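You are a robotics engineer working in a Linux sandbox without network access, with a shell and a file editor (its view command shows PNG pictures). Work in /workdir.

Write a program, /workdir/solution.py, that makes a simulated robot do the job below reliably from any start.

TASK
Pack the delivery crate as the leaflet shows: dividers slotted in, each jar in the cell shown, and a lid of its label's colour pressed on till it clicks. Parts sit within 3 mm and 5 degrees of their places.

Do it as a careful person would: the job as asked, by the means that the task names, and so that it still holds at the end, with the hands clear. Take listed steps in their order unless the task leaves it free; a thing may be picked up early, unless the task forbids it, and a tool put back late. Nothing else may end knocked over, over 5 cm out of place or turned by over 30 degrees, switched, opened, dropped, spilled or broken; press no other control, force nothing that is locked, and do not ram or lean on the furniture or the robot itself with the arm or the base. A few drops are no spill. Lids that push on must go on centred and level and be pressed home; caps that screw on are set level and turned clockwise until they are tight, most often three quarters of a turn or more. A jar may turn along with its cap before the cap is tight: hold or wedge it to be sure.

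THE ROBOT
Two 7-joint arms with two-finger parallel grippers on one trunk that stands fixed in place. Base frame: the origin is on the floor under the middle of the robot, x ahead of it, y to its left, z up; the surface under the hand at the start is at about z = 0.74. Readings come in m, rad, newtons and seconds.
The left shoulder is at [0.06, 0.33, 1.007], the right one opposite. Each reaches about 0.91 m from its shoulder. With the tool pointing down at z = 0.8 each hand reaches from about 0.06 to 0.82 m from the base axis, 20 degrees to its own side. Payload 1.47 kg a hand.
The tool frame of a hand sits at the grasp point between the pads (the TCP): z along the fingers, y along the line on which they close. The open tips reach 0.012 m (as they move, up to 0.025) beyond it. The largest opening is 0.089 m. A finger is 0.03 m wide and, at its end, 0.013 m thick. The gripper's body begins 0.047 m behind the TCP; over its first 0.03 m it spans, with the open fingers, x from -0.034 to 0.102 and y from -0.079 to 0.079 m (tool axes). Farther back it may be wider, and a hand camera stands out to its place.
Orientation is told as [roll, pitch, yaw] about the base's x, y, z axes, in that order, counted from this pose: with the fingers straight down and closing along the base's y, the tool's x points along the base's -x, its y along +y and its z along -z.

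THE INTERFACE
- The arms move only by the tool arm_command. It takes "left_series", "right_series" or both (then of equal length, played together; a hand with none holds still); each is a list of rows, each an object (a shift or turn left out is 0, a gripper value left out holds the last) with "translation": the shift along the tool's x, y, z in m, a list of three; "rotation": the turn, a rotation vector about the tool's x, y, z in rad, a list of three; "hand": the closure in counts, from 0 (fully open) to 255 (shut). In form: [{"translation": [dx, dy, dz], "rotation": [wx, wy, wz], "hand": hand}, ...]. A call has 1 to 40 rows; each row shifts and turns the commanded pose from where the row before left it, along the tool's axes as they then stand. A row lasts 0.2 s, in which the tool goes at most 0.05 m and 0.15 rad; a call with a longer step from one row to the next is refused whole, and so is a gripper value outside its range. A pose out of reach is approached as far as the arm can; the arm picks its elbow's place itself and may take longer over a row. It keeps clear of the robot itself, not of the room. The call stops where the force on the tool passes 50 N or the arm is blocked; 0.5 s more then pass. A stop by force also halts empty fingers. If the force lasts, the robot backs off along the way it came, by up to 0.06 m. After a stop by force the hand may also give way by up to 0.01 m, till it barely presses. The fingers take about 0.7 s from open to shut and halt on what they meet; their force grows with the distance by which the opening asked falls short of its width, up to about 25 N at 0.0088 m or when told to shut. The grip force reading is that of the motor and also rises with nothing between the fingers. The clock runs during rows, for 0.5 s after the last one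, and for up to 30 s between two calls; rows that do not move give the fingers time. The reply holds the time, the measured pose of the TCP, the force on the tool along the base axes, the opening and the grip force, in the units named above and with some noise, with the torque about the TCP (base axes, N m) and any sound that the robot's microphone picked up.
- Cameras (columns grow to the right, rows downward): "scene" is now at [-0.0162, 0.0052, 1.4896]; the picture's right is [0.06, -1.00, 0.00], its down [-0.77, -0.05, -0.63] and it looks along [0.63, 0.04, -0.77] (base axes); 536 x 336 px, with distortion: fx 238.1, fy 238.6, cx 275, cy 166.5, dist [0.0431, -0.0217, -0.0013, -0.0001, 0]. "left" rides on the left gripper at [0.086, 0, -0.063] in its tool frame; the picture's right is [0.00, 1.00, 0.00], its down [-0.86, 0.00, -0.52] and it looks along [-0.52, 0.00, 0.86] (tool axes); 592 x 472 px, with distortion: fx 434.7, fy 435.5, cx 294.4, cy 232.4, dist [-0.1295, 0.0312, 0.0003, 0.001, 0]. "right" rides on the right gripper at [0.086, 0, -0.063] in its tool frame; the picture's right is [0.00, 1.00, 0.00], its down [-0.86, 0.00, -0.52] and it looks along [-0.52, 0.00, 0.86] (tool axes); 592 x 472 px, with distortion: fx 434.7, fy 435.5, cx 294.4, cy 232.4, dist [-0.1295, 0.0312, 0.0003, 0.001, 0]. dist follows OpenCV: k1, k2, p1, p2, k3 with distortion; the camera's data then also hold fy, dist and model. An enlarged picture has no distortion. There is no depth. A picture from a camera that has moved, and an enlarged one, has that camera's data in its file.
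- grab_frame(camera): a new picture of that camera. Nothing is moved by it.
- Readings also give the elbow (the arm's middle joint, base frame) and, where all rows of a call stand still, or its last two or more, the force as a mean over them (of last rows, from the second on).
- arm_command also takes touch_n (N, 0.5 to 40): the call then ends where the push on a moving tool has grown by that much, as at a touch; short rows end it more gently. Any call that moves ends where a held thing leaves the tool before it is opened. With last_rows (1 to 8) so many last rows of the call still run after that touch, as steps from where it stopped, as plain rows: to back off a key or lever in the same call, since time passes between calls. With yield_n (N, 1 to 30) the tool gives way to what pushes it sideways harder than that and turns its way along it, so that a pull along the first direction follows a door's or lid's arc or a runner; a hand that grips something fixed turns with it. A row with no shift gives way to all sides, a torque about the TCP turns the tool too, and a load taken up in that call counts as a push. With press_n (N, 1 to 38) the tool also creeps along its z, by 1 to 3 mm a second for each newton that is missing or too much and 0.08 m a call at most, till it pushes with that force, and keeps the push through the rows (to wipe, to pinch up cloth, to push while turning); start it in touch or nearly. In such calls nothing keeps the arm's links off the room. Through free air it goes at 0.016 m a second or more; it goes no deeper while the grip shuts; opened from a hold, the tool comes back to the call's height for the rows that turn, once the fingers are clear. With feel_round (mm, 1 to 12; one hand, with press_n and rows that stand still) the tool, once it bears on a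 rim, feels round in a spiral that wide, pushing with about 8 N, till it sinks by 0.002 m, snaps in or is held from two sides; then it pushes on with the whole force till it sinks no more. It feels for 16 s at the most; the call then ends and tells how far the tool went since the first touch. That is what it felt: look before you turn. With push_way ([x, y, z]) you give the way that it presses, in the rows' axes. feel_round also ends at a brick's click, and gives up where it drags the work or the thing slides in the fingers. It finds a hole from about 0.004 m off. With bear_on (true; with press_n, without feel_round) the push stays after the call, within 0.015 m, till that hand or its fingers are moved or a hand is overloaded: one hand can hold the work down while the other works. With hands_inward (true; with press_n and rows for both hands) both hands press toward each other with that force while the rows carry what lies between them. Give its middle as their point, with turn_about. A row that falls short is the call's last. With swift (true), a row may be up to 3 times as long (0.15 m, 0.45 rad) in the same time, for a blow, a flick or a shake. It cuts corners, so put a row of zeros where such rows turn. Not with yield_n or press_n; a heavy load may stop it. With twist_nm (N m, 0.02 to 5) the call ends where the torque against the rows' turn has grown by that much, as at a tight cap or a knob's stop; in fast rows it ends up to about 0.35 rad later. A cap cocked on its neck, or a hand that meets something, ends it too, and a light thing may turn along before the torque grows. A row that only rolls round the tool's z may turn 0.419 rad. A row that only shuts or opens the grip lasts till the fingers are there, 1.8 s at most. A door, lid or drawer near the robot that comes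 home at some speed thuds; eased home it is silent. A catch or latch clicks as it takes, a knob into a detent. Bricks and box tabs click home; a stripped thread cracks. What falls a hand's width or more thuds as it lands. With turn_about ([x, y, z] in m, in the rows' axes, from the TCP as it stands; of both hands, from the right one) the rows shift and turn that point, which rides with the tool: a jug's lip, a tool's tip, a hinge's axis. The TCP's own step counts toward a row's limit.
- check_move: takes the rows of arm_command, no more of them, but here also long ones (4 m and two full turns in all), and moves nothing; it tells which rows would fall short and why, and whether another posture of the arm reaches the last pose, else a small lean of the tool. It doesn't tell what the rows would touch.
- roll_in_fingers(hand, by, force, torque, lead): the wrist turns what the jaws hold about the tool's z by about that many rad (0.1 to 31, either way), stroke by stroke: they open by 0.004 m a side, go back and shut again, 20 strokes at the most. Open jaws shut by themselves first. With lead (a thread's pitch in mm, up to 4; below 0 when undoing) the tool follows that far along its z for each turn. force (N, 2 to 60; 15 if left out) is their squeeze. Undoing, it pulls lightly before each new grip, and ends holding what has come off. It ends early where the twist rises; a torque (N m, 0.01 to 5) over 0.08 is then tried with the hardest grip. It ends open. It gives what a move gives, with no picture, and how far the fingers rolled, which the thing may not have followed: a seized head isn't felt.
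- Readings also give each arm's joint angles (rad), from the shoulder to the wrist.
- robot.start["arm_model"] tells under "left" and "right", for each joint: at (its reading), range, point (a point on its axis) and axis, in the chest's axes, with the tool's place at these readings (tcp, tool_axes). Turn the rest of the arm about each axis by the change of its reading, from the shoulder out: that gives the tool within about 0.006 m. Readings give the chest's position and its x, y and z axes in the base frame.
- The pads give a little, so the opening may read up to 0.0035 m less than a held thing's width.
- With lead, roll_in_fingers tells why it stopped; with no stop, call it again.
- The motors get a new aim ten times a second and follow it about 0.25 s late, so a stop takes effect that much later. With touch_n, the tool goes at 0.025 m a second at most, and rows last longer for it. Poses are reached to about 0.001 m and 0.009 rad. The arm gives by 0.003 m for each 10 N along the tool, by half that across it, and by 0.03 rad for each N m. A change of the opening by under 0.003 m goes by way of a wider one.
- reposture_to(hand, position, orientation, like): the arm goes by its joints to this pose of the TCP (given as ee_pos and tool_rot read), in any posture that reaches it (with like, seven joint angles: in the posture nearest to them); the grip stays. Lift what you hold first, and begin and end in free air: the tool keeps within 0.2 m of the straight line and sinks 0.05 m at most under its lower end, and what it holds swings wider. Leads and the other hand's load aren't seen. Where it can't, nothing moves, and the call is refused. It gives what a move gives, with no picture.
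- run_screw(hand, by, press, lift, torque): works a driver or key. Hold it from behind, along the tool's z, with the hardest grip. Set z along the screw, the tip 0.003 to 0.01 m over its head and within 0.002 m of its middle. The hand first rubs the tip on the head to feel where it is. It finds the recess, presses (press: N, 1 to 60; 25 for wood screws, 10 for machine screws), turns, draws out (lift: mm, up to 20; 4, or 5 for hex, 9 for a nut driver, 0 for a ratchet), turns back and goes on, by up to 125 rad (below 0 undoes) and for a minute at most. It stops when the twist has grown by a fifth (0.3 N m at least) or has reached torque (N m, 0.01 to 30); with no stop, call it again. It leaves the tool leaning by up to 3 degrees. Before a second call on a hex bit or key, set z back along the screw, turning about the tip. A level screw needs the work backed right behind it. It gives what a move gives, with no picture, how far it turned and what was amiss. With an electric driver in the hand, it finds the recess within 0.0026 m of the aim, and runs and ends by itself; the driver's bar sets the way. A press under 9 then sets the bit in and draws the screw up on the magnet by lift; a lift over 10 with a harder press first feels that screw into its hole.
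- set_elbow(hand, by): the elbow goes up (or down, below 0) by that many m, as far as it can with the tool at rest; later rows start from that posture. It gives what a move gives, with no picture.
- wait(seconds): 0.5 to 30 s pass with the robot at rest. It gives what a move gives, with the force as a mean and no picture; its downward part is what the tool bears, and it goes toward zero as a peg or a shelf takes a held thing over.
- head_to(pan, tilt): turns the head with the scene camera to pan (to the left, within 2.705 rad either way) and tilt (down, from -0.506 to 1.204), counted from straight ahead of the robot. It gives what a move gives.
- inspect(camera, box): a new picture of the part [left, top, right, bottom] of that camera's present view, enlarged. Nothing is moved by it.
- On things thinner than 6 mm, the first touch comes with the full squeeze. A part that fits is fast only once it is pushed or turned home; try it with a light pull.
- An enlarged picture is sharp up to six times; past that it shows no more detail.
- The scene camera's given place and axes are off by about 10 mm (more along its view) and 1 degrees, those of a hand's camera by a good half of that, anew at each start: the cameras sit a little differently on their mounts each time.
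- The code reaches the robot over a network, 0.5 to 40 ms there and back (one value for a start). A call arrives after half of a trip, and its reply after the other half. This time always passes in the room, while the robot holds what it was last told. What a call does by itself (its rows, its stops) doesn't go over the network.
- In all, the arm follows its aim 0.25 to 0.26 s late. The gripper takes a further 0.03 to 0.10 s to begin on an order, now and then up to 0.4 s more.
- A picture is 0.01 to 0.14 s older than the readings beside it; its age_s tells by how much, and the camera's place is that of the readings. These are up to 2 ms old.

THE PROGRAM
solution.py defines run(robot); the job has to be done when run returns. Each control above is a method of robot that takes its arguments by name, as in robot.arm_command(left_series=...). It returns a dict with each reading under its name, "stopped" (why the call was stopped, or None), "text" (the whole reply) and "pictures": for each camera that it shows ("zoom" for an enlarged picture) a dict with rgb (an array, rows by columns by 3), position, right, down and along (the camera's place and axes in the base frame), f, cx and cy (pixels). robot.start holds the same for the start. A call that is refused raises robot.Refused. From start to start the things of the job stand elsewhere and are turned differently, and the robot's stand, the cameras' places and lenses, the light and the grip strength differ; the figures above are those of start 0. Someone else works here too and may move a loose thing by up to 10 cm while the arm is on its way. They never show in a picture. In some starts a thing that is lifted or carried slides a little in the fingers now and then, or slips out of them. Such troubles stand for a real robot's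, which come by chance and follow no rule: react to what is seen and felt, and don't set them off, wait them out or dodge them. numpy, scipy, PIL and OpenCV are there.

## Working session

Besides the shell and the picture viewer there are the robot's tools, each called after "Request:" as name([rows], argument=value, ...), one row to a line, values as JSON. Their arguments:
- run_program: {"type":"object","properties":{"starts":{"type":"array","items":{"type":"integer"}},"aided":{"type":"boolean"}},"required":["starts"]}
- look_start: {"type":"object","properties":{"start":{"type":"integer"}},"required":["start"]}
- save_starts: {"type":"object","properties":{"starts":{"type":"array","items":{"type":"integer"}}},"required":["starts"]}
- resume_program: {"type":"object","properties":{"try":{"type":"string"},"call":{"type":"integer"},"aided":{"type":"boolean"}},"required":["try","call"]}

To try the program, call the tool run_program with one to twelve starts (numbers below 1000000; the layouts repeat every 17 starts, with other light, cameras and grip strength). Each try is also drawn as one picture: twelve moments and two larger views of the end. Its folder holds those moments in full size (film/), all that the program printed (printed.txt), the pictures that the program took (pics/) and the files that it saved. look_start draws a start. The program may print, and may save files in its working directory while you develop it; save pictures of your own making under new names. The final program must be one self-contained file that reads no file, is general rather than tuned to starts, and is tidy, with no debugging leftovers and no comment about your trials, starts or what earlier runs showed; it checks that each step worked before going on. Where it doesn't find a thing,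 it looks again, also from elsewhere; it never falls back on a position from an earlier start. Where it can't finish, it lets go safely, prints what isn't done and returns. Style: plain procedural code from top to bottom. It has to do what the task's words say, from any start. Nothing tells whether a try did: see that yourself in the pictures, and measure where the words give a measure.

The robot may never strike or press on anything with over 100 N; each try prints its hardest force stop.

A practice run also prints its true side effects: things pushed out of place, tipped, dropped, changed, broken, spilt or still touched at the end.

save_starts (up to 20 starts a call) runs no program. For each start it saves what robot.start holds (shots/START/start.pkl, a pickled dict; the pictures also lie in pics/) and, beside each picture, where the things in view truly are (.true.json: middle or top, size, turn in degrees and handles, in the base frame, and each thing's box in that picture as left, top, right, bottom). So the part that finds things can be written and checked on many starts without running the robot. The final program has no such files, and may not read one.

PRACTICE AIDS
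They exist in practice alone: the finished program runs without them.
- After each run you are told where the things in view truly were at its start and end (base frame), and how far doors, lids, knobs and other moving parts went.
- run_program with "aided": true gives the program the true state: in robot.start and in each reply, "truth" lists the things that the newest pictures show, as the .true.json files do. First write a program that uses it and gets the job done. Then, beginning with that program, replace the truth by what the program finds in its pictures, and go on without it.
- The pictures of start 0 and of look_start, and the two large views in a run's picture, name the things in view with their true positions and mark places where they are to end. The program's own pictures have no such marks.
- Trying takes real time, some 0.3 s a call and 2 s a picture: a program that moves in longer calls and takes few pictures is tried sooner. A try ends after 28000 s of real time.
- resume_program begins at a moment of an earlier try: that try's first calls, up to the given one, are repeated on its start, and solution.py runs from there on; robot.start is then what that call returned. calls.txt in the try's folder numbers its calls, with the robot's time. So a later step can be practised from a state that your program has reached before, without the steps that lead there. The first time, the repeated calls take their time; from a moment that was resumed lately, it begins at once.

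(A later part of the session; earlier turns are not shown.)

```bash
cd /workdir && cat src/10_base.py src/20_pictures.py src/30_fit.py
```

```text
"""Pack the delivery crate as its leaflet shows: dividers, then row by row the jars and their lids."""
import functools
import itertools

import cv2
import numpy as np
from scipy import ndimage, optimize
from scipy.spatial.transform import Rotation

# Sizes in metres. Every part has its origin in the middle of its foot, x along its length and z up.
TABLE = 0.74
TRAY_FLOOR = 0.004
CRATE_L, CRATE_W, CRATE_H, CRATE_FLOOR = 0.292, 0.152, 0.038, 0.008
WALL, LINER, LINER_H, SLOT, PITCH = 0.005, 0.004, 0.036, 0.0076, 0.070
LONG, SHORT, THICK, HIGH, NOTCH = 0.280, 0.140, 0.006, 0.042, 0.0215
RACK_FLOOR, RACK_PITCH = 0.006, 0.036
JAR_R, JAR_H, BAND_LOW, BAND_HIGH = 0.026, 0.078, 0.0305, 0.0605
LID_R, LID_H, LID_SEAT = 0.0275, 0.014, 0.067
LEAFLET_W, LEAFLET_H, LEAFLET_LEAN = 0.42, 0.297, 0.51
PLAN_ASIDE, PLAN_UP, PLAN_PITCH = 0.101, 0.042, 0.032

RISE = 0.11  # things are carried this high, over the tops of all others
ROOM = 0.008  # a hand that keeps this far from other things is well clear of them
CAMERA_AT, CAMERA_TIP = np.array([0.0862, 0.0, -0.063]), 0.5431  # a hand camera's place in its tool frame
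ELBOW_UP = [-0.67, -0.59, 0.0, 2.34, 0.0, 1.4, -2.24]  # a parked arm's joints, far from their limits

COLOURS = ("red", "yellow", "green", "blue")
SIDE = {"left": 1.0, "right": -1.0}
OTHER = {"left": "right", "right": "left"}
DOWN = np.diag([-1.0, 1.0, -1.0])
UP = np.array([0.0, 0.0, 1.0])
DEG = np.pi / 180

# What the program knows: the last readings, the cameras' mounting errors and the things' poses.
known = {}


class Trouble(Exception):
    """A step did not work out."""


# ---------------------------------------------------------------- poses

def rot(vector):
    return cv2.Rodrigues(np.asarray(vector, float))[0]


def rotvec(matrix):
    return Rotation.from_matrix(matrix).as_rotvec()


def frame(place=(0, 0, 0), axes=np.eye(3)):
    pose = np.eye(4)
    pose[:3, :3], pose[:3, 3] = axes, place
    return pose


def flat(x, y, z, yaw=0.0):
    return frame((x, y, z), rot(UP * yaw))


def nudge(six):
    return frame(six[:3], rot(six[3:6]))


def shifted(pose, by):
    return frame(by) @ pose


def apply(pose, points):
    return np.asarray(points, float) @ pose[:3, :3].T + pose[:3, 3]


def inverse(pose):
    return np.linalg.inv(pose)


def yaw_of(pose):
    return np.arctan2(pose[1, 0], pose[0, 0])


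def tilt_of(pose):
    return np.arccos(np.clip(pose[2, 2], -1, 1))


def wrap(angle, period=2 * np.pi):
    return (angle + period / 2) % period - period / 2


def heading(angle):
    return np.array([np.cos(angle), np.sin(angle), 0.0])


def unit(vectors):
    return vectors / np.maximum(np.linalg.norm(vectors, axis=-1, keepdims=True), 1e-12)


def upright(pose):
    return flat(*pose[:3, 3], yaw_of(pose))


def level_grid(low, high, cell, z):
    """The points of a level grid between two corners, by row and column."""
    return np.stack(np.meshgrid(np.arange(low[0], high[0], cell), np.arange(low[1], high[1], cell), [z]), -1)[:, :, 0]


def apart(a, b):
    """The level distance between two poses."""
    return np.linalg.norm(a[:2, 3] - b[:2, 3])


def box(pose, low, high):
    """A box between two corners given in a pose's axes, as its middle's pose and half sizes."""
    low, high = np.array(low, float), np.array(high, float)
    return pose @ frame((low + high) / 2), np.abs(high - low) / 2


# ---------------------------------------------------------------- pictures

def make_view(picture, camera, reading):
    """A picture with its camera's data and the hands' poses at that moment."""
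    u, _, vt = np.linalg.svd(np.array([picture["right"], picture["down"], picture["along"]]).T)
    view = {"camera": camera, "pose": frame(picture["position"], u @ vt),
            "rgb": cv2.GaussianBlur((picture["rgb"].astype(np.float32) / 255) ** 2, (0, 0), 0.7),
            "focal": np.array([picture["f"], picture.get("fy", picture["f"])]),
            "centre": np.array([picture["cx"], picture["cy"]]),
            "dist": np.array(picture.get("dist", np.zeros(5)), float),
            "tools": {hand: tool_in(reading, hand) for hand in SIDE},
            "widths": {hand: reading[hand + "_width"] for hand in SIDE}}
    if camera in SIDE:
        # A hand camera's data are finer than the tool's readings, and tell those readings' offset.
        tool = view["pose"] @ inverse(frame(CAMERA_AT, rot((0, -CAMERA_TIP, 0)) @ rot(UP * np.pi / 2)))
        read = view["tools"][camera]
        known["offset"][camera] += 0.3 * np.r_[tool[:3, 3] - read[:3, 3], rotvec(tool[:3, :3] @ read[:3, :3].T)]
        view["tools"][camera] = tool
    return view


def tool_in(reading, hand):
    offset = known["offset"][hand]
    axes = rot(offset[3:]) @ Rotation.from_euler("xyz", reading[hand + "_tool_rot"]).as_matrix() @ DOWN
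    return frame(reading[hand + "_ee_pos"] + offset[:3], axes)


def eye_of(view, mount=None):
    """The camera's pose, with its mounting error taken out."""
    return view["pose"] @ nudge(known["mount"][view["camera"]] if mount is None else mount)


def project(view, points, eye=None):
    q = apply(inverse(eye_of(view) if eye is None else eye), points)
    depth = np.maximum(q[..., 2], 1e-4)
    x, y = q[..., 0] / depth, q[..., 1] / depth
    k1, k2, p1, p2, _ = view["dist"]
    r = np.minimum(x * x + y * y, 2.0)
    gain = 1 + k1 * r + k2 * r * r
    bent = np.stack([x * gain + 2 * p1 * x * y + p2 * (r + 2 * x * x),
                     y * gain + 2 * p2 * x * y + p1 * (r + 2 * y * y)], -1)
    return bent * view["focal"] + view["centre"]


def on_level(view, pixels, z):
    """Where the pixels' rays meet the level z."""
    lens = np.array([[view["focal"][0], 0, view["centre"][0]], [0, view["focal"][1], view["centre"][1]], [0, 0, 1]])
    plain = cv2.undistortPoints(np.asarray(pixels, float).reshape(-1, 1, 2), lens, view["dist"]).reshape(-1, 2)
    eye = eye_of(view)
    rays = np.c_[plain, np.ones(len(plain))] @ eye[:3, :3].T
    return eye[:3, 3] + rays * ((z - eye[2, 3]) / np.minimum(rays[:, 2], -1e-3))[:, None]


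def in_picture(view, pixels, margin=3):
    rows, columns = view["rgb"].shape[:2]
    return ((pixels > margin) & (pixels < np.array([columns, rows]) - 1 - margin)).all(-1)


def sample(image, pixels):
    """The image's values at pixels given as an array of any shape."""
    spots = [pixels[..., 1], pixels[..., 0]]
    if image.ndim == 2:
        return ndimage.map_coordinates(image, spots, order=1, mode="nearest")
    return np.stack([sample(image[..., k], pixels) for k in range(image.shape[2])], -1)


def hidden(points, eye, boxes):
    """Which points lie behind one of the boxes, seen from the eye's place."""
    behind = np.zeros(len(points), bool)
    for pose, half in boxes:
        start = apply(inverse(pose), points)
        way = apply(inverse(pose), eye) - start
        way[np.abs(way) < 1e-9] = 1e-9
        a, b = (-half - start) / way, (half - start) / way
        behind |= np.maximum(np.minimum(a, b).max(1), 0) < np.minimum(np.maximum(a, b).min(1), 1)
    return behind


def finger_reach(width):
    """How far the finger tips stand beyond the TCP at an opening."""
    return np.interp(width, [0, 0.025, 0.05, 0.07, 0.089], [0.025, 0.025, 0.0225, 0.0185, 0.012])


def hand_boxes(tool, width, grow=0.0):
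    """Body, camera, wrist, plug, fingers and knuckles of a hand."""
    tip, g = finger_reach(width), np.full(3, grow)
    parts = [((-0.038, -0.079, -0.15), (0.038, 0.079, -0.047)), ((0.03, -0.045, -0.11), (0.105, 0.045, -0.047)),
             ((-0.055, -0.055, -0.29), (0.055, 0.055, -0.15)), ((-0.062, -0.03, -0.16), (-0.03, 0.03, -0.1))]
    for s in (-1, 1):
        inner = width / 2
        parts.append(((-0.015, s * inner, tip - 0.04), (0.015, s * (inner + 0.013), tip)))
        parts.append(((-0.018, s * inner, -0.06), (0.018, s * (inner + 0.034), tip - 0.04)))
    return [box(tool, np.minimum(a, b) - g, np.maximum(a, b) + g) for a, b in parts]


def hands_in(view):
    """The boxes of the hands that may cover something in a view."""
    boxes = []
    for hand in SIDE:
        parts = hand_boxes(view["tools"][hand], view["widths"][hand], 0.0015)
        boxes += parts[4:] if hand == view["camera"] else parts
    return boxes


def channel(view, name):
    """An image in which the named kind of thing stands out. Its brightness is linear where edges must be exact."""
    if name not in view:
        light = view["rgb"].sum(-1) + 0.01
        r, g, b = np.moveaxis(np.sqrt(view["rgb"]), -1, 0)
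        if name == "light":
            image = cv2.GaussianBlur(light, (0, 0), 3)
        elif name == "wood":
            image = 0.5 * light
        elif name == "any":
            image = view["rgb"] * np.array([0.8, 1.0, 1.4], np.float32)
        elif name == "board":
            image = np.clip(np.minimum(r - g - 1.1 * (g - b), 3.5 * (g - b) - (r - g)) / (r + g + b + 0.08) * 14, 0, 1)
        else:
            image = {"red": 1.12 * r - g - 0.8 * np.abs(g - b), "yellow": 1.12 * np.minimum(g, r) - b - 0.5 * (r - g).clip(0),
                     "green": 1.12 * g - np.maximum(r, b), "blue": 1.12 * b - np.maximum(r, g)}[name] / np.sqrt(np.median(light))
        view[name] = image
    return view[name]


# ---------------------------------------------------------------- fitting shapes to the edges in pictures
# A shape gives, for an eye's place in its own axes, the edge points that it shows, their
# tangents and the way into the face that they bound.

def line(a, b, inward, step=0.004, trim=0.001):
    a, b = np.array(a, float), np.array(b, float)
    length = np.linalg.norm(b - a)
    count = max(1, int(length / step))
    along = trim + (np.arange(count) + 0.5) / count * (length - 2 * trim)
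    return np.c_[a + np.outer(along, unit(b - a)), np.tile(unit(b - a), (count, 1)), np.tile(inward, (count, 1))]


def edge_points(view, shape, pose, eye, blockers):
    """The shape's edge points that the view shows, with their pixels and inward normals."""
    edges = shape(apply(inverse(pose), eye[:3, 3]))
    points = apply(pose, edges[:, :3])
    pixels = project(view, points, eye)
    keep = in_picture(view, pixels)
    keep[keep] = ~hidden(points[keep], eye[:3, 3], hands_in(view) + list(blockers))
    edges, pixels = edges[keep], pixels[keep]
    along = project(view, apply(pose, edges[:, :3] + 1e-4 * edges[:, 3:6]), eye) - pixels
    inward = project(view, apply(pose, edges[:, :3] + 1e-4 * edges[:, 6:9]), eye) - pixels
    normals = unit(along)[:, ::-1] * [1, -1]
    normals *= np.where((normals * inward).sum(1) < 0, -1, 1)[:, None]
    return edges[:, :3], pixels, normals


def rise(image, pixels, normals, gap):
    """How much the image rises along the normals; of an image with several layers, how much it changes."""
    change = sample(image, pixels + gap * normals) - sample(image, pixels - gap * normals)
    return change if image.ndim == 2 else np.linalg.norm(change, axis=-1)


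def full_rise(view, name, pixels):
    """The rise that makes a clear edge at these pixels."""
    return 0.15 * sample(channel(view, "light"), pixels) if name in ("wood", "any") else np.full(pixels.shape[:-1], 0.05)


def nearest_edges(view, name, pixels, normals, reach):
    """For each point, the offset along its normal to the best edge within reach, and how clear that edge is."""
    offsets = np.arange(-reach - 1, reach + 1.01, 0.5)
    spots = pixels[:, None] + offsets[:, None] * normals[:, None]
    across = normals[:, None, ::-1] * [1, -1]
    profile = sum(rise(channel(view, name), spots + k * across, normals[:, None], 0.7) for k in (-1, 0, 1)) / 3
    peak = (profile[:, 1:-1] >= profile[:, :-2]) & (profile[:, 1:-1] > profile[:, 2:])
    merit = np.where(peak, profile[:, 1:-1], 0) * np.exp(-0.5 * (offsets[1:-1] / (0.7 * reach)) ** 2)
    best, rows = merit.argmax(1) + 1, np.arange(len(pixels))
    a, b, c = profile[rows, best - 1], profile[rows, best], profile[rows, best + 1]
    fine = np.clip(0.5 * (a - c) / np.minimum(a - 2 * b + c, -1e-9), -0.5, 0.5)
    clear = np.clip(3 * b / full_rise(view, name, pixels) - 0.2, 0, 1)
    return offsets[best] + 0.5 * fine, np.where(merit.max(1) > 0, clear, 0)


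def fit(sights, spread, reaches=(4, 2, 1.5), start=None):
    """Finds the numbers that lay shapes on the pictures' edges.

    A sight is (view, channel name, shape, place, blockers); place(numbers) gives the shape's and
    the camera's pose. spread tells how far from zero each number may be expected. Returns the
    numbers and, for each sight, the share of its points that lie on an edge.
    """
    spread = np.array(spread, float)
    x = np.zeros(len(spread)) if start is None else np.array(start, float)
    for reach in reaches:
        found = []
        for view, name, shape, place, blockers in sights:
            points, pixels, normals = edge_points(view, shape, *place(x), blockers)
            offsets, clear = nearest_edges(view, name, pixels, normals, reach)
            found.append((points, pixels + offsets[:, None] * normals, normals, clear))

        def misses(numbers):
            parts = []
            for (view, _, _, place, _), (points, goals, normals, _) in zip(sights, found):
                pose, eye = place(numbers)
                parts.append(((project(view, apply(pose, points), eye) - goals) * normals).sum(1))
            return np.concatenate(parts)

        strength = np.concatenate([entry[3] for entry in found])
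        miss = misses(x)
        change = np.array([(misses(x + step) - miss) / 1e-3 for step in np.diag(spread * 1e-3)]).T
        move = np.zeros(len(x))
        for scale in np.geomspace(reach, max(0.4, reach / 4), 6):
            weight = strength / (1 + ((miss + change @ move) / scale) ** 2) / 2
            move = np.linalg.solve(change.T @ (change * weight[:, None]) + np.eye(len(x)),
                                   -change.T @ (weight * miss) - x / spread)
        x = x + move * spread
    good = (np.abs(misses(x)) < 1.0) & (strength > 0.1)
    ends = np.cumsum([len(entry[0]) for entry in found])[:-1]
    return x, [part.sum() / max(len(part), 12) for part in np.split(good, ends)]


def best_match(view, name, shape, pose, candidates, blockers=(), gap=1.5):
    """Of poses near a given one, the one whose edges stand out most in the view, and its score."""
    eye = eye_of(view)
    points, _, normals = edge_points(view, shape, pose, eye, blockers)
    if len(points) < 12:
        return pose, 0.0
    every = len(points) // 120 + 1
    points, normals, candidates = points[::every], normals[::every], np.array(candidates)
    pixels = project(view, np.einsum("kij,nj->kni", candidates[:, :3, :3], points) + candidates[:, None, :3, 3], eye)
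    clear = np.tanh(rise(channel(view, name), pixels, normals, gap) / full_rise(view, name, pixels) / 1.5)
    scores = (clear * in_picture(view, pixels)).mean(1)
    return candidates[scores.argmax()], scores.max()


def around(pose, far, step, turns=(0,)):
    """Poses on a level grid around a pose."""
    grid = np.arange(-far, far + step / 2, step)
    turned = [pose @ flat(0, 0, 0, turn) for turn in turns]
    return [shifted(one, (x, y, 0)) for one in turned for x in grid for y in grid]


def refit(views, name, shape, pose, spread, blockers=(), reaches=(4, 2, 1.5)):
    """A standing thing's pose, fitted in its own axes to the views, and each view's share of edge points."""
    eyes = [eye_of(view) for view in views]
    x, shares = fit([(view, name, shape, lambda x, eye=eye: (pose @ nudge(x), eye), blockers)
                     for view, eye in zip(views, eyes)], spread, reaches)
    return pose @ nudge(x), shares
```

```bash
cd /workdir && cat src/35_shapes.py src/40_find.py
```

```text
# ---------------------------------------------------------------- the parts' shapes

def crate_boxes(pose, shrink=0.0):
    """The four walls with their liners."""
    a, b, boxes = CRATE_L / 2 - shrink, CRATE_W / 2 - shrink, []
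    deep, top = WALL + LINER - 2 * shrink, (LINER_H - shrink if shrink else CRATE_H)
    for s in (-1, 1):
        boxes += [box(pose, (-a, s * b, 0), (a, s * (b - deep), top)), box(pose, (s * a, -b, 0), (s * (a - deep), b, top))]
    return boxes


def crate_shape(eye):
    """The rim's outer edge, the liners' inner edge and the sides of the slots."""
    bevel = 0.00025
    a, b, rim = CRATE_L / 2 - bevel, CRATE_W / 2 - bevel, CRATE_H - bevel
    c, d = CRATE_L / 2 - WALL - LINER + bevel, CRATE_W / 2 - WALL - LINER + bevel
    top, gap, low = LINER_H - bevel, SLOT / 2 + bevel, CRATE_FLOOR + 0.006
    edges = []
    for s in (-1, 1):
        edges += [line((-a, s * b, rim), (a, s * b, rim), (0, -s, 0)), line((s * a, -b, rim), (s * a, b, rim), (-s, 0, 0), 0.003)]
        edges += [line((k * PITCH + gap, s * d, top), ((k + 1) * PITCH - gap, s * d, top), (0, s, 0)) for k in range(-2, 2)]
        for t in (-1, 1):
            edges.append(line((s * c, t * gap, top), (s * c, t * d, top), (s, 0, 0), 0.003))
            if s * eye[0] < c - 0.03:
                edges.append(line((s * c, t * gap, low), (s * c, t * gap, top), (0, t, 0), 0.003))
            if s * eye[1] < d - 0.03:
                edges += [line((k * PITCH + t * gap, s * d, low), (k * PITCH + t * gap, s * d, top), (t, 0, 0), 0.003)
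                          for k in (-1, 0, 1)]
    edges = np.vstack(edges)
    return edges[~hidden(edges[:, :3], eye, crate_boxes(np.eye(4), 0.0006))]


def divider_pieces(length):
    """A divider as rectangles (x from, x to, z from, z to): the long one is notched from above, a short one from below."""
    notches, (low, high) = ((-PITCH, 0, PITCH), (0, HIGH - NOTCH)) if length == LONG else ((0,), (NOTCH, HIGH))
    cuts = [-length / 2] + [x + s * SLOT / 2 for x in notches for s in (-1, 1)] + [length / 2]
    return [(a, b, low, high) if k % 2 else (a, b, 0, HIGH) for k, (a, b) in enumerate(zip(cuts, cuts[1:]))]


def divider_boxes(length, pose, shrink=0.0):
    return [box(pose, (a + shrink, -THICK / 2 + shrink, low + shrink), (b - shrink, THICK / 2 - shrink, high - shrink))
            for a, b, low, high in divider_pieces(length)]


def divider_shape(length):
    pieces, bevel = divider_pieces(length), 0.0001
    side, edges = THICK / 2 - bevel, []
    for k, (a, b, low, high) in enumerate(pieces):
        for s in (-1, 1):
            edges += [line((a, s * side, z), (b, s * side, z), (0, -s, way), 0.003)
                      for z, way in ((low + bevel, 1), (high - bevel, -1))]
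        if k % 2 == 0:
            for x, way, near in ((a + bevel, 1, k - 1), (b - bevel, -1, k + 1)):
                bottom, top = (0, HIGH) if near in (-1, len(pieces)) else (HIGH - NOTCH, HIGH) if length == LONG else (0, NOTCH)
                edges += [line((x, s * side, bottom), (x, s * side, top), (way, -s, 0), 0.002) for s in (-1, 1)]
                edges += [line((x, -side, z), (x, side, z), (way, 0, up), 0.0011)
                          for z, up in ((bevel, 1), (HIGH - bevel, -1)) if bottom <= z <= top]
    edges, solid = np.vstack(edges), divider_boxes(length, np.eye(4), 0.0003)
    return lambda eye: edges[~hidden(edges[:, :3], eye, solid)]


def arc(radius, z, start, stop, inward_r, inward_z, count):
    angles = np.linspace(start, stop, count)
    out = np.stack([np.cos(angles), np.sin(angles), 0 * angles], 1)
    return np.c_[radius * out + z * UP, np.cross(UP, out), inward_r * out + inward_z * UP]


def flanks(radius, low, high, facing, half):
    return [line(radius * heading(facing + s * half) + low * UP, radius * heading(facing + s * half) + high * UP,
                 -heading(facing + s * half), 0.002) for s in (-1, 1)]


def lid_shape(eye):
    """The outline of a lid, from whichever side."""
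    facing, half = np.arctan2(eye[1], eye[0]), np.arccos(min(1, LID_R / max(np.hypot(eye[0], eye[1]), 1e-6)))
    bevel, way = 0.0004, 1 if eye[2] > LID_H / 2 else -1
    near, far = (LID_H / 2 + s * way * (LID_H / 2 - bevel) for s in (1, -1))
    edges = [arc(LID_R - bevel, near, facing + half, facing + 2 * np.pi - half, -1, -way, int(70 - 22 * half))]
    if half > 0.3:
        edges += [arc(LID_R - bevel, far, facing - half, facing + half, -1, way, int(22 * half))]
    return np.vstack(edges + (flanks(LID_R, 0.001, LID_H - 0.001, facing, half) if half > 1.0 else []))


def band_shape(eye):
    """The upper and lower edge of a jar's label."""
    facing, half = np.arctan2(eye[1], eye[0]), np.arccos(min(0.9, JAR_R / max(np.hypot(eye[0], eye[1]), 1e-6)))
    return np.vstack([arc(JAR_R, z, facing - 0.85 * half, facing + 0.85 * half, 0, way, 40) for z, way in ((BAND_LOW, 1), (BAND_HIGH, -1))])


ROUND = {"jar": {"shape": band_shape, "radius": JAR_R, "high": JAR_H, "seen": (BAND_LOW + BAND_HIGH) / 2},
         "lid": {"shape": lid_shape, "radius": LID_R, "high": LID_H, "seen": LID_H / 2}}


def round_boxes(kind, pose, shrink=0.0):
    """A jar or lid as boxes that together come close to its round outline."""
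    radius, high = ROUND[kind]["radius"] - shrink, ROUND[kind]["high"]
    return [box(pose @ flat(0, 0, 0, k * np.pi / 4), (-radius, -0.414 * radius, 0), (radius, 0.414 * radius, high))
            for k in range(4)]


# ---------------------------------------------------------------- finding things

def find_crate(view):
    """The crate's pose up to half a turn, from its bright rim, and the share of its edges that fit."""
    cell = 0.002
    grid = level_grid((0.2, -0.5), (0.95, 0.5), cell, TABLE + CRATE_H)
    pixels = project(view, grid)
    warm = sample(view["rgb"][..., 0] - view["rgb"][..., 2], pixels).clip(0)
    ridge = np.tanh(4 * (warm / (cv2.GaussianBlur(warm, (0, 0), 4) + 0.3 * warm.mean()) - 0.8)) * in_picture(view, pixels)
    ridge -= cv2.GaussianBlur(ridge, (0, 0), 5)
    u, v = np.meshgrid(*[np.arange(-85, 86) * cell] * 2)
    best = (-np.inf, None)
    for yaw in np.arange(-180, 0, 2) * DEG:
        depth = np.minimum(CRATE_L / 2 - np.abs(u * np.cos(yaw) + v * np.sin(yaw)),
                           CRATE_W / 2 - np.abs(v * np.cos(yaw) - u * np.sin(yaw)))
        score = cv2.filter2D(ridge, -1, ((depth > 0) & (depth < 0.007)).astype(np.float32), borderType=cv2.BORDER_CONSTANT)
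        row, column = np.unravel_index(score.argmax(), score.shape)
        if score.max() > best[0]:
            best = (score.max(), flat(*grid[row, column, :2], TABLE, yaw))
    pose, _ = best_match(view, "wood", crate_shape, best[1], around(best[1], 0.006, 0.0015, np.arange(-2, 2.1, 1) * DEG))
    pose, shares = refit([view], "wood", crate_shape, pose, [0.01, 0.01, 0.01, 0.02, 0.02, 0.03])
    return flat(pose[0, 3], pose[1, 3], TABLE, yaw_of(pose)), shares[0]


def match_crate(view, crate, far):
    """The crate's pose as one uncalibrated view shows it, and the share of its edges that fit."""
    rough, _ = best_match(view, "wood", crate_shape, crate, around(crate, far, 0.003, np.arange(-3, 3.1, 1.5) * DEG), gap=2.5)
    sight, tries = unit(view["pose"][:3, 3] - rough[:3, 3]), []
    for nearer in (-0.012, -0.006, 0, 0.006, 0.012):
        pose = shifted(rough, nearer * sight)
        pose, _ = best_match(view, "wood", crate_shape, pose, around(pose, 0.006, 0.001, (-0.7 * DEG, 0, 0.7 * DEG)), gap=1.2)
        pose, shares = refit([view], "wood", crate_shape, pose, [0.005, 0.005, 0.005, 0.012, 0.012, 0.02], reaches=(4, 3, 2, 1.5))
        tries.append((pose, shares[0]))
    return max(tries, key=lambda one: one[1])


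def calibrate(views, crate):
    """Fits the crate's pose and the cameras' mounting errors together; returns the pose and each view's share."""
    cameras = sorted({view["camera"] for view in views})
    spread = [0.02, 0.02, 0.00005, 0.05]
    for camera in cameras:
        spread += [0.008] * 3 + [0.012] * 3 if camera == "scene" else [0.005] * 3 + [0.008] * 3

    def placed(view):
        at = 4 + 6 * cameras.index(view["camera"])
        return lambda x: (shifted(crate, x[:3]) @ flat(0, 0, 0, x[3]), eye_of(view, x[at:at + 6]))

    # Each view is first matched by itself; the common start is what agrees best with them all.
    marks = np.array([(x * CRATE_L / 2, y * CRATE_W / 2, CRATE_H) for x in (-1, 0, 1) for y in (-1, 1)])
    goals = []
    for view in views:
        pose, share = match_crate(view, crate, 0.036)
        if share > 0.75:
            goals.append((view, project(view, apply(pose, marks))))

    def misses(x):
        parts = [(project(view, apply(placed(view)(x)[0], marks), placed(view)(x)[1]) - goal).ravel() for view, goal in goals]
        return np.concatenate(parts + [0.5 * x / spread])

    start = optimize.least_squares(misses, np.zeros(len(spread)), x_scale=spread, loss="soft_l1").x
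    x, shares = fit([(view, "wood", crate_shape, placed(view), ()) for view in views], spread, (3, 2, 1.5), start)
    for k, camera in enumerate(cameras):
        known["mount"][camera] = x[4 + 6 * k:10 + 6 * k]
    return placed(views[0])(x)[0], shares


def dots_on_front(views, crate):
    """How red the two dots are on the crate's side at -y, in the view that shows them best."""
    spots = apply(crate, [(s * 0.086 + x, -CRATE_W / 2, 0.019) for s in (-1, 1) for x in (-0.004, 0, 0.004)])
    best = 0.0
    for view in views:
        pixels, eye = project(view, spots), eye_of(view)[:3, 3]
        seen = in_picture(view, pixels) & ~hidden(spots, eye, hands_in(view))
        if seen.any() and unit(eye - crate[:3, 3] + CRATE_W / 2 * crate[:3, 1]) @ crate[:3, 1] < -0.1:
            best = max(best, sample(channel(view, "red"), pixels[seen]).mean())
    return best


def rack_places(rack):
    """The dividers' kinds and poses in the rack, from the long one's pose."""
    return [("short divider" if k else "long divider", rack @ frame((0, k * RACK_PITCH, 0))) for k in range(4)]


def rack_shape(eye):
    places, edges = rack_places(np.eye(4)), []
    for kind, pose in places:
        part = KINDS[kind]["shape"](eye - pose[:3, 3])
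        part[:, :3] += pose[:3, 3]
        others = [one for other, at in places if at is not pose for one in divider_boxes(KINDS[other]["length"], at)]
        edges.append(part[(part[:, 2] > 0.016) & ~hidden(part[:, :3], eye, others)])
    return np.vstack(edges)


def find_rack(view):
    """The long divider's pose in the full rack and the share of the dividers' edges that fit."""
    cell = 0.003
    grid = level_grid((0.3, -0.5), (1.0, 0.5), cell, TABLE + RACK_FLOOR + HIGH - 0.01)
    pixels = project(view, grid)
    board = sample(channel(view, "board"), pixels) * in_picture(view, pixels)
    u, v = np.meshgrid(*[np.arange(-55, 56) * cell] * 2)
    best = (-np.inf, None)
    for yaw in np.arange(-135, -44, 3) * DEG:
        x, y = np.abs(u * np.cos(yaw) + v * np.sin(yaw)), v * np.cos(yaw) - u * np.sin(yaw)
        depth = np.maximum(np.minimum(LONG / 2 - x, np.minimum(y + 0.02, 0.012 - y)),
                           np.minimum(SHORT / 2 - x, np.minimum(y, 3 * RACK_PITCH + 0.012 - y)))
        score = cv2.filter2D(board, -1, (depth > 0) - 0.7 * ((depth <= 0) & (depth > -0.012)), borderType=cv2.BORDER_CONSTANT)
        row, column = np.unravel_index(score.argmax(), score.shape)
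        if score.max() > best[0]:
            best = (score.max(), flat(*grid[row, column, :2], TABLE + RACK_FLOOR, yaw))
    pose, _ = best_match(view, "any", rack_shape, best[1], around(best[1], 0.012, 0.0015, np.arange(-3, 3.1, 1) * DEG), gap=1.0)
    pose, shares = refit([view], "any", rack_shape, pose, [0.005, 0.005, 0.001, 0.003, 0.003, 0.02], reaches=(2, 1.5, 1.5))
    return pose, shares[0]


def round_scores(view, kind, places, blockers):
    """How well the outline of a standing jar or lid shows at each place, by colour."""
    eye = eye_of(view)
    middles = places + UP * ROUND[kind]["seen"]
    way = eye[:3, 3] - middles
    seen = in_picture(view, project(view, middles), 12)
    seen[seen] = ~hidden(middles[seen], eye[:3, 3], hands_in(view) + list(blockers))
    if kind == "jar":
        seen &= np.hypot(way[:, 0], way[:, 1]) > 0.25 * way[:, 2] + JAR_R
    edges = ROUND[kind]["shape"](np.array([0.15, 0, 0.2]))[::3]
    pairs = np.stack([edges[:, :3] + side * 0.0035 * edges[:, 6:9] for side in (1, -1)])
    facing = unit(way[seen] * (1, 1, 0))[:, None, None]
    pixels = project(view, places[seen, None, None] + pairs[..., :1] * facing + pairs[..., 1:2] * np.cross(UP, facing) + pairs[..., 2:] * UP)
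    scores = np.zeros((len(COLOURS), len(places)))
    for row, colour in zip(scores, COLOURS):
        inside, outside = np.moveaxis(sample(channel(view, colour), pixels), 1, 0)
        clear = np.tanh(np.minimum(inside - outside, 3 * inside - 0.06) / (0.04 + 0.5 * inside.clip(0)))
        row[seen] = np.sort(clear, 1)[:, :int(0.7 * len(edges))].mean(1)
    return scores


def find_round(views, kind, z, blockers):
    """The jars or lids that the views show standing at a level, as (score, colour, pose), clearest first."""
    grid = level_grid((0.33, -0.7), (1.03, 0.7), 0.003, z)
    maps = np.max([round_scores(view, kind, grid.reshape(-1, 3), blockers) for view in views], 0).reshape(-1, *grid.shape[:2])
    found = []
    for colour, row, column in np.argwhere((maps == ndimage.maximum_filter(maps, (1, 9, 9))) & (maps > 0.35)):
        found.append((maps[colour, row, column], COLOURS[colour], frame(grid[row, column])))
    kept = []
    for entry in sorted(found, key=lambda entry: -entry[0]):
        if all(apart(entry[2], other[2]) > 0.045 for other in kept):
            kept.append(entry)
    return kept


def find_borders(view, grid, blockers=()):
    """Where on a level grid the view shows a rim or border, and which of the grid it shows at all."""
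    pixels = project(view, grid)
    ground = cv2.GaussianBlur(np.log(sample(view["rgb"], pixels) + 0.03), (0, 0), 0.8)
    slope = np.linalg.norm(np.gradient(ground, axis=(0, 1)), axis=(0, 3))
    covered = hidden(grid.reshape(-1, 3), eye_of(view)[:3, 3], hands_in(view) + list(blockers)).reshape(slope.shape)
    seen = ndimage.binary_erosion(in_picture(view, pixels) & ~covered, iterations=3)
    return seen & (slope > 0.22), seen


def find_plan(view):
    """The colours of the leaflet's eight discs, back row first and from the left, and the leaflet's pose; or None."""
    discs = []
    for colour, level in zip(COLOURS, (0.25, 0.21, 0.11, 0.11)):
        mask = cv2.morphologyEx((channel(view, colour) > level).astype(np.uint8), cv2.MORPH_OPEN, np.ones((3, 3)))
        _, _, stats, middles = cv2.connectedComponentsWithStats(mask)
        discs += [(area, colour, middle) for (_, _, wide, high, area), middle in zip(stats[1:], middles[1:])
                  if area > 30 and 0.6 < area / (wide * high) < 0.92 and 0.6 < wide / high < 1.7]
    discs = sorted(discs, key=lambda disc: -disc[0])[:24]
    middles, areas = np.array([disc[2] for disc in discs]), np.array([disc[0] for disc in discs])
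    lattice = np.array([(column, row) for row in range(2) for column in range(4)], float)
    for a, b, c in itertools.permutations(range(len(discs)), 3):
        along, down = (middles[b] - middles[a]) / 3, middles[c] - middles[a]
        pitch = np.linalg.norm(along)
        if along[0] < 0.8 * pitch or down[1] < 0.5 * pitch or np.linalg.norm(down) > 1.3 * pitch:
            continue
        gaps = np.linalg.norm((middles[a] + lattice @ [along, down])[:, None] - middles, axis=2)
        chosen = gaps.argmin(1)
        if gaps.min(1).max() < 0.2 * pitch and areas[chosen].min() > max(0.6 * areas[chosen].max(), 0.25 * pitch ** 2):
            return [discs[k][1] for k in chosen], leaflet_at(view, middles[chosen])
    return None


def leaflet_at(view, discs):
    """The leaflet's pose, with z up its leaning sheet, from the pixels of its plan's discs."""
    rows = [on_level(view, pixels, TABLE + 0.002 + (PLAN_UP + up * PLAN_PITCH) * np.cos(LEAFLET_LEAN))
            for pixels, up in ((discs[:4], 0.5), (discs[4:], -0.5))]
    along = sum(row[3] - row[0] for row in rows)
    axes = rot(UP * np.arctan2(along[1], along[0])) @ rot((-LEAFLET_LEAN, 0, 0))
    return frame(np.mean(rows, (0, 1)), axes) @ frame((-PLAN_ASIDE, 0, -PLAN_UP))
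```

```bash
cd /workdir && cat src/45_plan.py src/50_motion.py
```

```text
# ---------------------------------------------------------------- choosing poses for the hands

def rim_points(length, width, z):
    corners = [(-length / 2, -width / 2, z), (length / 2, -width / 2, z), (length / 2, width / 2, z), (-length / 2, width / 2, z)]
    return np.vstack([line(a, b, UP, 0.005, 0)[:, :3] for a, b in zip(corners, corners[1:] + corners)])


def ring_points(radius, heights):
    return np.vstack([arc(radius, z, 0, 2 * np.pi, 0, 0, 33)[:, :3] for z in heights] + [heights[0] * UP])


# For each kind of thing: points on it that the hands keep clear of. For those that are handled also: its shape
# in pictures, its width in the fingers, their opening round it when taking and when leaving it, the height of
# their tips above its foot, and how far the hand may lean while putting it in place.
KINDS = {
    "long divider": {"points": rim_points(LONG, THICK, HIGH), "shape": divider_shape(LONG), "length": LONG,
                     "width": THICK, "take": 0.022, "leave": 0.016, "tips": 0.016, "lean": 45},
    "short divider": {"points": rim_points(SHORT, THICK, HIGH), "shape": divider_shape(SHORT), "length": SHORT,
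                      "width": THICK, "take": 0.022, "leave": 0.016, "tips": 0.018, "lean": 45},
    "jar": {"points": ring_points(JAR_R, (JAR_H, 0.06, 0.04)), "shape": band_shape,
            "width": 2 * JAR_R, "take": 0.064, "leave": 0.061, "tips": 0.048, "lean": 25},
    "lid": {"points": ring_points(LID_R, (LID_H,)), "shape": lid_shape,
            "width": 2 * LID_R, "take": 0.066, "leave": 0.064, "tips": 0.002, "lean": 35},
    "crate": {"points": np.vstack([rim_points(CRATE_L - inset, CRATE_W - inset, CRATE_H) for inset in (0, 2 * (WALL + LINER))])},
    "leaflet": {"points": np.array([(x, -0.006, z) for x in np.linspace(-0.5, 0.5, 36) * LEAFLET_W
                                    for z in np.linspace(0, LEAFLET_H, 26)])},
}


def obstacles(near, skip):
    points = np.vstack([apply(thing["pose"], KINDS[thing["kind"]]["points"]) for thing in known["things"] if thing is not skip])
    return points[np.linalg.norm(points[:, :2] - near[:2, 3], axis=1) < 0.3]


def clearance(tool, width, points):
    """How far a hand stays from the nearest of the points; below zero if one lies in it."""
    least = 1.0
    for pose, half in hand_boxes(tool, width):
        beyond = np.abs(apply(inverse(pose), points)) - half
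        least = np.min(np.linalg.norm(beyond.clip(0), axis=1) + beyond.max(1).clip(None, 0), initial=least)
    return least


def tool_at(place, yaw, lean=0.0):
    """A tool pose. Its camera lies opposite to the yaw's heading; a lean tips the fingers towards the camera."""
    return frame(place, rot(UP * yaw) @ DOWN @ rot((0, lean, 0)))


def tip_and_yaw(hand, tool):
    """A tool's turn, split into the tipping of its axis and the yaw that the wrist has wound up."""
    axis = np.cross(-UP, tool[:3, 2])
    tip = unit(axis) * np.arctan2(np.linalg.norm(axis), -tool[2, 2])
    middle = SIDE[hand] * 160 * DEG
    return tip, middle + wrap(yaw_of(rot(-tip) @ tool[:3, :3] @ DOWN) - middle)


def stretch(hand, tool):
    """How far the arm's wrist is from its shoulder with the tool at a pose."""
    way = apply(tool, (0, 0, -0.247)) - (0.06, SIDE[hand] * 0.33, 1.007)
    along = way @ tool[:3, 2]
    return np.hypot(along, np.sqrt(way @ way - along ** 2) - 0.076)


def best_tool(hand, options, thing, width, rise=RISE, yaw=None):
    """Of (cost, tool) options, the one that is cheap, clear of other things and in reach, also when raised.

    Returns its merit and the tool; the tool is None if no option will do.
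    """
    points, best = obstacles(options[0][1], thing), (-np.inf, None)
    for cost, tool in options:
        wound = tip_and_yaw(hand, tool)[1]
        reach = max(stretch(hand, shifted(tool, UP * up)) for up in (0, rise))
        cost += 0.003 * reach + 0.0004 * abs(wound - (SIDE[hand] * 135 * DEG if yaw is None else yaw))
        if ROOM - cost > best[0] and 0.25 < reach < 0.638 and abs(SIDE[hand] * wound - 160 * DEG) < 135 * DEG:
            room = clearance(tool, width, points)
            if room > 0.001 and min(room, ROOM) - cost > best[0]:
                best = (min(room, ROOM) - cost, tool)
    return best


def turns_of(thing):
    """The turns about its own z that leave a thing as it is."""
    return np.arange(0, 360, 7.5 if thing["kind"] in ROUND else 180) * DEG


def grasps(thing, pose, lean):
    """The (cost, tool) options that would grip a thing standing at a pose. A finger near a rim or border costs."""
    kind, options = KINDS[thing["kind"]], []
    borders = known["borders"][np.linalg.norm(known["borders"] - pose[:3, 3], axis=1) < 0.07]
    aside = 0.033 if thing["kind"] == "short divider" else -min(0.008, 0.025 * np.sin(lean))
    for turn in turns_of(thing):
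        tips = aside * heading(turn) + (kind["tips"] + 0.015 * np.sin(lean)) * UP
        tool = upright(pose) @ tool_at(tips, turn, lean) @ frame(-UP * finger_reach(kind["width"]))
        crowded = max(0, 0.016 - clearance(tool, kind["take"], borders)) if thing["kind"] == "lid" and len(borders) else 0
        options.append((0.008 * lean + 0.5 * crowded, tool))
    return options


def choose_grasp(thing, goal=None):
    """The merit, hand and tool pose of the best grasp with which the thing can also be put at the goal."""
    kind, best = KINDS[thing["kind"]], (-np.inf, None, None)
    for lean in np.arange(0, 61 if goal is None else kind["lean"] + 1, 5) * DEG:
        taking = grasps(thing, thing["pose"], lean)
        for hand in SIDE:
            merit, tool = best_tool(hand, taking, thing, kind["take"])
            if goal is not None and merit + ROOM > best[0]:
                merit += best_tool(hand, grasps(thing, goal, lean), thing, kind["leave"], goal_rise(goal))[0]
            elif goal is not None:
                continue
            if merit > best[0]:
                best = (merit, hand, tool)
    return best


def goal_rise(goal):
    """How far above a goal the thing for it is carried."""
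    return max(TABLE + RISE - goal[2, 3], 0.04)


def choose_placing(goal):
    """The tool pose that sets the held thing at a goal, turned as suits the hand; None if there is none."""
    hand, thing, hold = (known["held"][key] for key in ("hand", "thing", "hold"))
    options = [(0, goal @ flat(0, 0, 0, turn) @ inverse(hold)) for turn in turns_of(thing)]
    return best_tool(hand, options, thing, KINDS[thing["kind"]]["leave"], goal_rise(goal), tip_and_yaw(hand, tool_of(hand))[1])[1]


def viewpoint(hand, target, yaw, lean, distance):
    """A tool pose whose camera has the target in the part of its picture that the fingers leave free."""
    tool = tool_at((0, 0, 0), SIDE[hand] * yaw * DEG, lean * DEG)
    return shifted(tool, target - apply(tool, CAMERA_AT + distance * np.array([-np.sin(24 * DEG), 0, np.cos(24 * DEG)])))


def choose_viewpoint(hand, thing, yaw):
    """A tool pose from which the hand's camera sees a thing aslant, with as little as may be in the way."""
    target = thing["pose"][:3, 3] + UP * (ROUND[thing["kind"]]["seen"] if thing["kind"] in ROUND else HIGH)
    blockers, options = solids(thing["pose"], thing), []
    for turn, (lean, distance, cost) in itertools.product(range(30, 300, 15), ((-12, 0.25, 0), (0, 0.25, 0.002), (62, 0.31, 0.004))):
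        tool = viewpoint(hand, target, turn, lean, distance)
        eye = apply(tool, CAMERA_AT)
        near = target + [JAR_R * heading(np.arctan2(*(eye - target)[1::-1]) + aside) - UP * 0.005 for aside in (-0.9, 0, 0.9)]
        options.append((cost + 0.006 * hidden(near, eye, blockers).mean(), tool))
    return best_tool(hand, options, None, 0.089, 0, yaw)[1]


# ---------------------------------------------------------------- moving

def tool_of(hand):
    return tool_in(known["reading"], hand)


def rows_along(hand, poses, step=0.04):
    """The rows that lead from pose to pose in straight lines."""
    rows = []
    for a, b in zip(poses, poses[1:]):
        (tip_a, yaw_a), (tip_b, yaw_b) = tip_and_yaw(hand, a), tip_and_yaw(hand, b)
        turn = np.hypot(np.linalg.norm(tip_b - tip_a), yaw_b - yaw_a)
        count = int(max(np.linalg.norm(b[:3, 3] - a[:3, 3]) / step, turn / 0.135)) + 1
        last = a
        for share in np.arange(1, count + 1) / count:
            now = frame(a[:3, 3] + share * (b[:3, 3] - a[:3, 3]),
                        rot(tip_a + share * (tip_b - tip_a)) @ rot(UP * (yaw_a + share * (yaw_b - yaw_a))) @ DOWN)
            change = inverse(last) @ now
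            rows.append({"translation": change[:3, 3].tolist(), "rotation": rotvec(change[:3, :3]).tolist()})
            last = now
    return rows


def rows_by(hand, shift, step):
    """The rows of a straight shift, given in the base's axes."""
    count = int(np.linalg.norm(shift) / step) + 1
    return [{"translation": (np.asarray(shift) @ tool_of(hand)[:3, :3] / count).tolist()} for _ in range(count)]


def rest(count):
    return [{} for _ in range(count)]


def take_reading(reading):
    """Notes a reply and returns why its call stopped, or None. Raises Trouble if the held thing is gone."""
    known["reading"] = reading
    known["heard"] += str(reading.get("heard", ""))
    if known["held"]:
        hand, thing = known["held"]["hand"], known["held"]["thing"]
        if reading[hand + "_width"] < 0.5 * KINDS[thing["kind"]]["width"] or "left the tool" in (reading["stopped"] or ""):
            log('SLIP', thing["kind"], six(held_pose()), st(hand))  #dev
            known["held"] = None
            raise Trouble("it slipped out of the fingers")
    return reading["stopped"]


def held_pose():
    return tool_of(known["held"]["hand"]) @ known["held"]["hold"]


def play(robot, hand, rows, **options):
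    for first in range(0, len(rows), 40):
        stopped = take_reading(robot.arm_command(**{hand + "_series": rows[first:first + 40]}, **options))
        if stopped:
            return stopped
    return None


def move(robot, hand, *poses, step=0.04):
    """Goes through free air to the last of the poses."""
    def arrived():
        miss = inverse(tool_of(hand)) @ poses[-1]
        return np.linalg.norm(miss[:3, 3]) < 0.003 and np.linalg.norm(rotvec(miss[:3, :3])) < 0.03

    stopped = play(robot, hand, rows_along(hand, (tool_of(hand),) + poses, step) + rest(3))
    if not stopped and not arrived():
        stopped = play(robot, hand, rest(4))
    for raise_elbow in (False, True):
        if not stopped and not arrived():
            log('  short', diff(tool_of(hand), poses[-1]), known["reading"][hand + "_joint angles"])  #dev
            if raise_elbow:
                take_reading(robot.set_elbow(hand=hand, by=0.2))
            stopped = play(robot, hand, rows_along(hand, (tool_of(hand), poses[-1]), step / 2) + rest(4))
    if stopped or not arrived():
        raise Trouble(f"the {hand} arm did not arrive")


def reposture(robot, hand, tool, like):
    offset = known["offset"][hand]
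    angles = Rotation.from_matrix(rot(-offset[3:]) @ tool[:3, :3] @ DOWN).as_euler("xyz")
    try:
        take_reading(robot.reposture_to(hand=hand, position=(tool[:3, 3] - offset[:3]).tolist(),
                                        orientation=angles.tolist(), like=list(like)))
    except robot.Refused:
        log('  refused')  #dev
        move(robot, hand, tool)


def settle(robot, hand, goal, near=0.0005, tries=4):
    """Brings the tool, which is in free air and close by, as near to a pose as the arm's smallest steps allow."""
    aim = goal
    for _ in range(tries):
        reposture(robot, hand, aim, known["reading"][hand + "_joint angles"])
        miss = tool_of(hand) @ inverse(goal)
        turn = rotvec(miss[:3, :3])
        if apart(tool_of(hand), goal) < near and abs(turn[2]) < 6 * near:
            return
        aim = frame(goal[:3, 3], rot(-0.5 * turn) @ aim[:3, :3])


def feel_to(robot, hand, place, force, step):
    """Goes gently to a place, and tells whether it touched something on the way."""
    return bool(play(robot, hand, rows_by(hand, place - tool_of(hand)[:3, 3], step) + rest(1), touch_n=force))


def lower(robot, hand, z, force, step):
    """Goes gently straight down to a height, and tells whether it touched something on the way."""
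    place = tool_of(hand)[:3, 3]
    return place[2] > z and feel_to(robot, hand, np.r_[place[:2], z], force, step)


def lift(robot, hand, by):
    """Raises the tool, gently at first."""
    start = min(by, 0.03)
    if play(robot, hand, rows_by(hand, UP * start, 0.006) + rows_by(hand, UP * (by - start), 0.025) + rest(1)):
        raise Trouble(f"the {hand} hand caught on something")


def set_opening(robot, hand, width):
    counts = np.interp(width, [0, 0.012, 0.026, 0.047, 0.068, 0.089], [255, 220, 180, 120, 60, 0])
    play(robot, hand, [{"hand": int(counts)}] + rest(2))
    return known["reading"][hand + "_width"]


def look(robot, camera, window=None):
    if window is None:
        picture = robot.grab_frame(camera=camera)["pictures"][camera]
    else:
        picture = robot.inspect(camera=camera, box=[int(side) for side in window])["pictures"]["zoom"]
    return make_view(picture, camera, known["reading"])


def zoom(robot, low, high):
    """The scene camera's enlarged picture of a box in the room."""
    pixels = project(known["scene"], np.array(list(itertools.product(*zip(low, high)))))
    return look(robot, "scene", np.r_[np.maximum(pixels.min(0), 0), np.minimum(pixels.max(0), known["scene"]["rgb"].shape[1::-1])])


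def park_pose(hand):
    return tool_at((0.30, SIDE[hand] * 0.52, 1.05), SIDE[hand] * 90 * DEG)


def travel(robot, hand, goal):
    """Goes to a pose over the tops of all things, and only straight out and back near the leaflet."""
    if apart(goal, park_pose(hand)) > 0.02:
        park(robot, OTHER[hand])
    start = tool_of(hand)
    way = [shifted(pose, (0.62 - pose[0, 3], 0, max(0, 0.93 - pose[2, 3]))) for pose in (start, goal) if pose[0, 3] > 0.7]
    move(robot, hand, *way, goal)


def park(robot, hand):
    """Takes a hand out of the other's way and out of the scene camera's view, and keeps its elbow up."""
    if apart(tool_of(hand), park_pose(hand)) > 0.02:
        travel(robot, hand, park_pose(hand))
    if np.abs(np.subtract(known["reading"][hand + "_joint angles"], ELBOW_UP)).max() > 0.8:
        reposture(robot, hand, park_pose(hand), ELBOW_UP)
```

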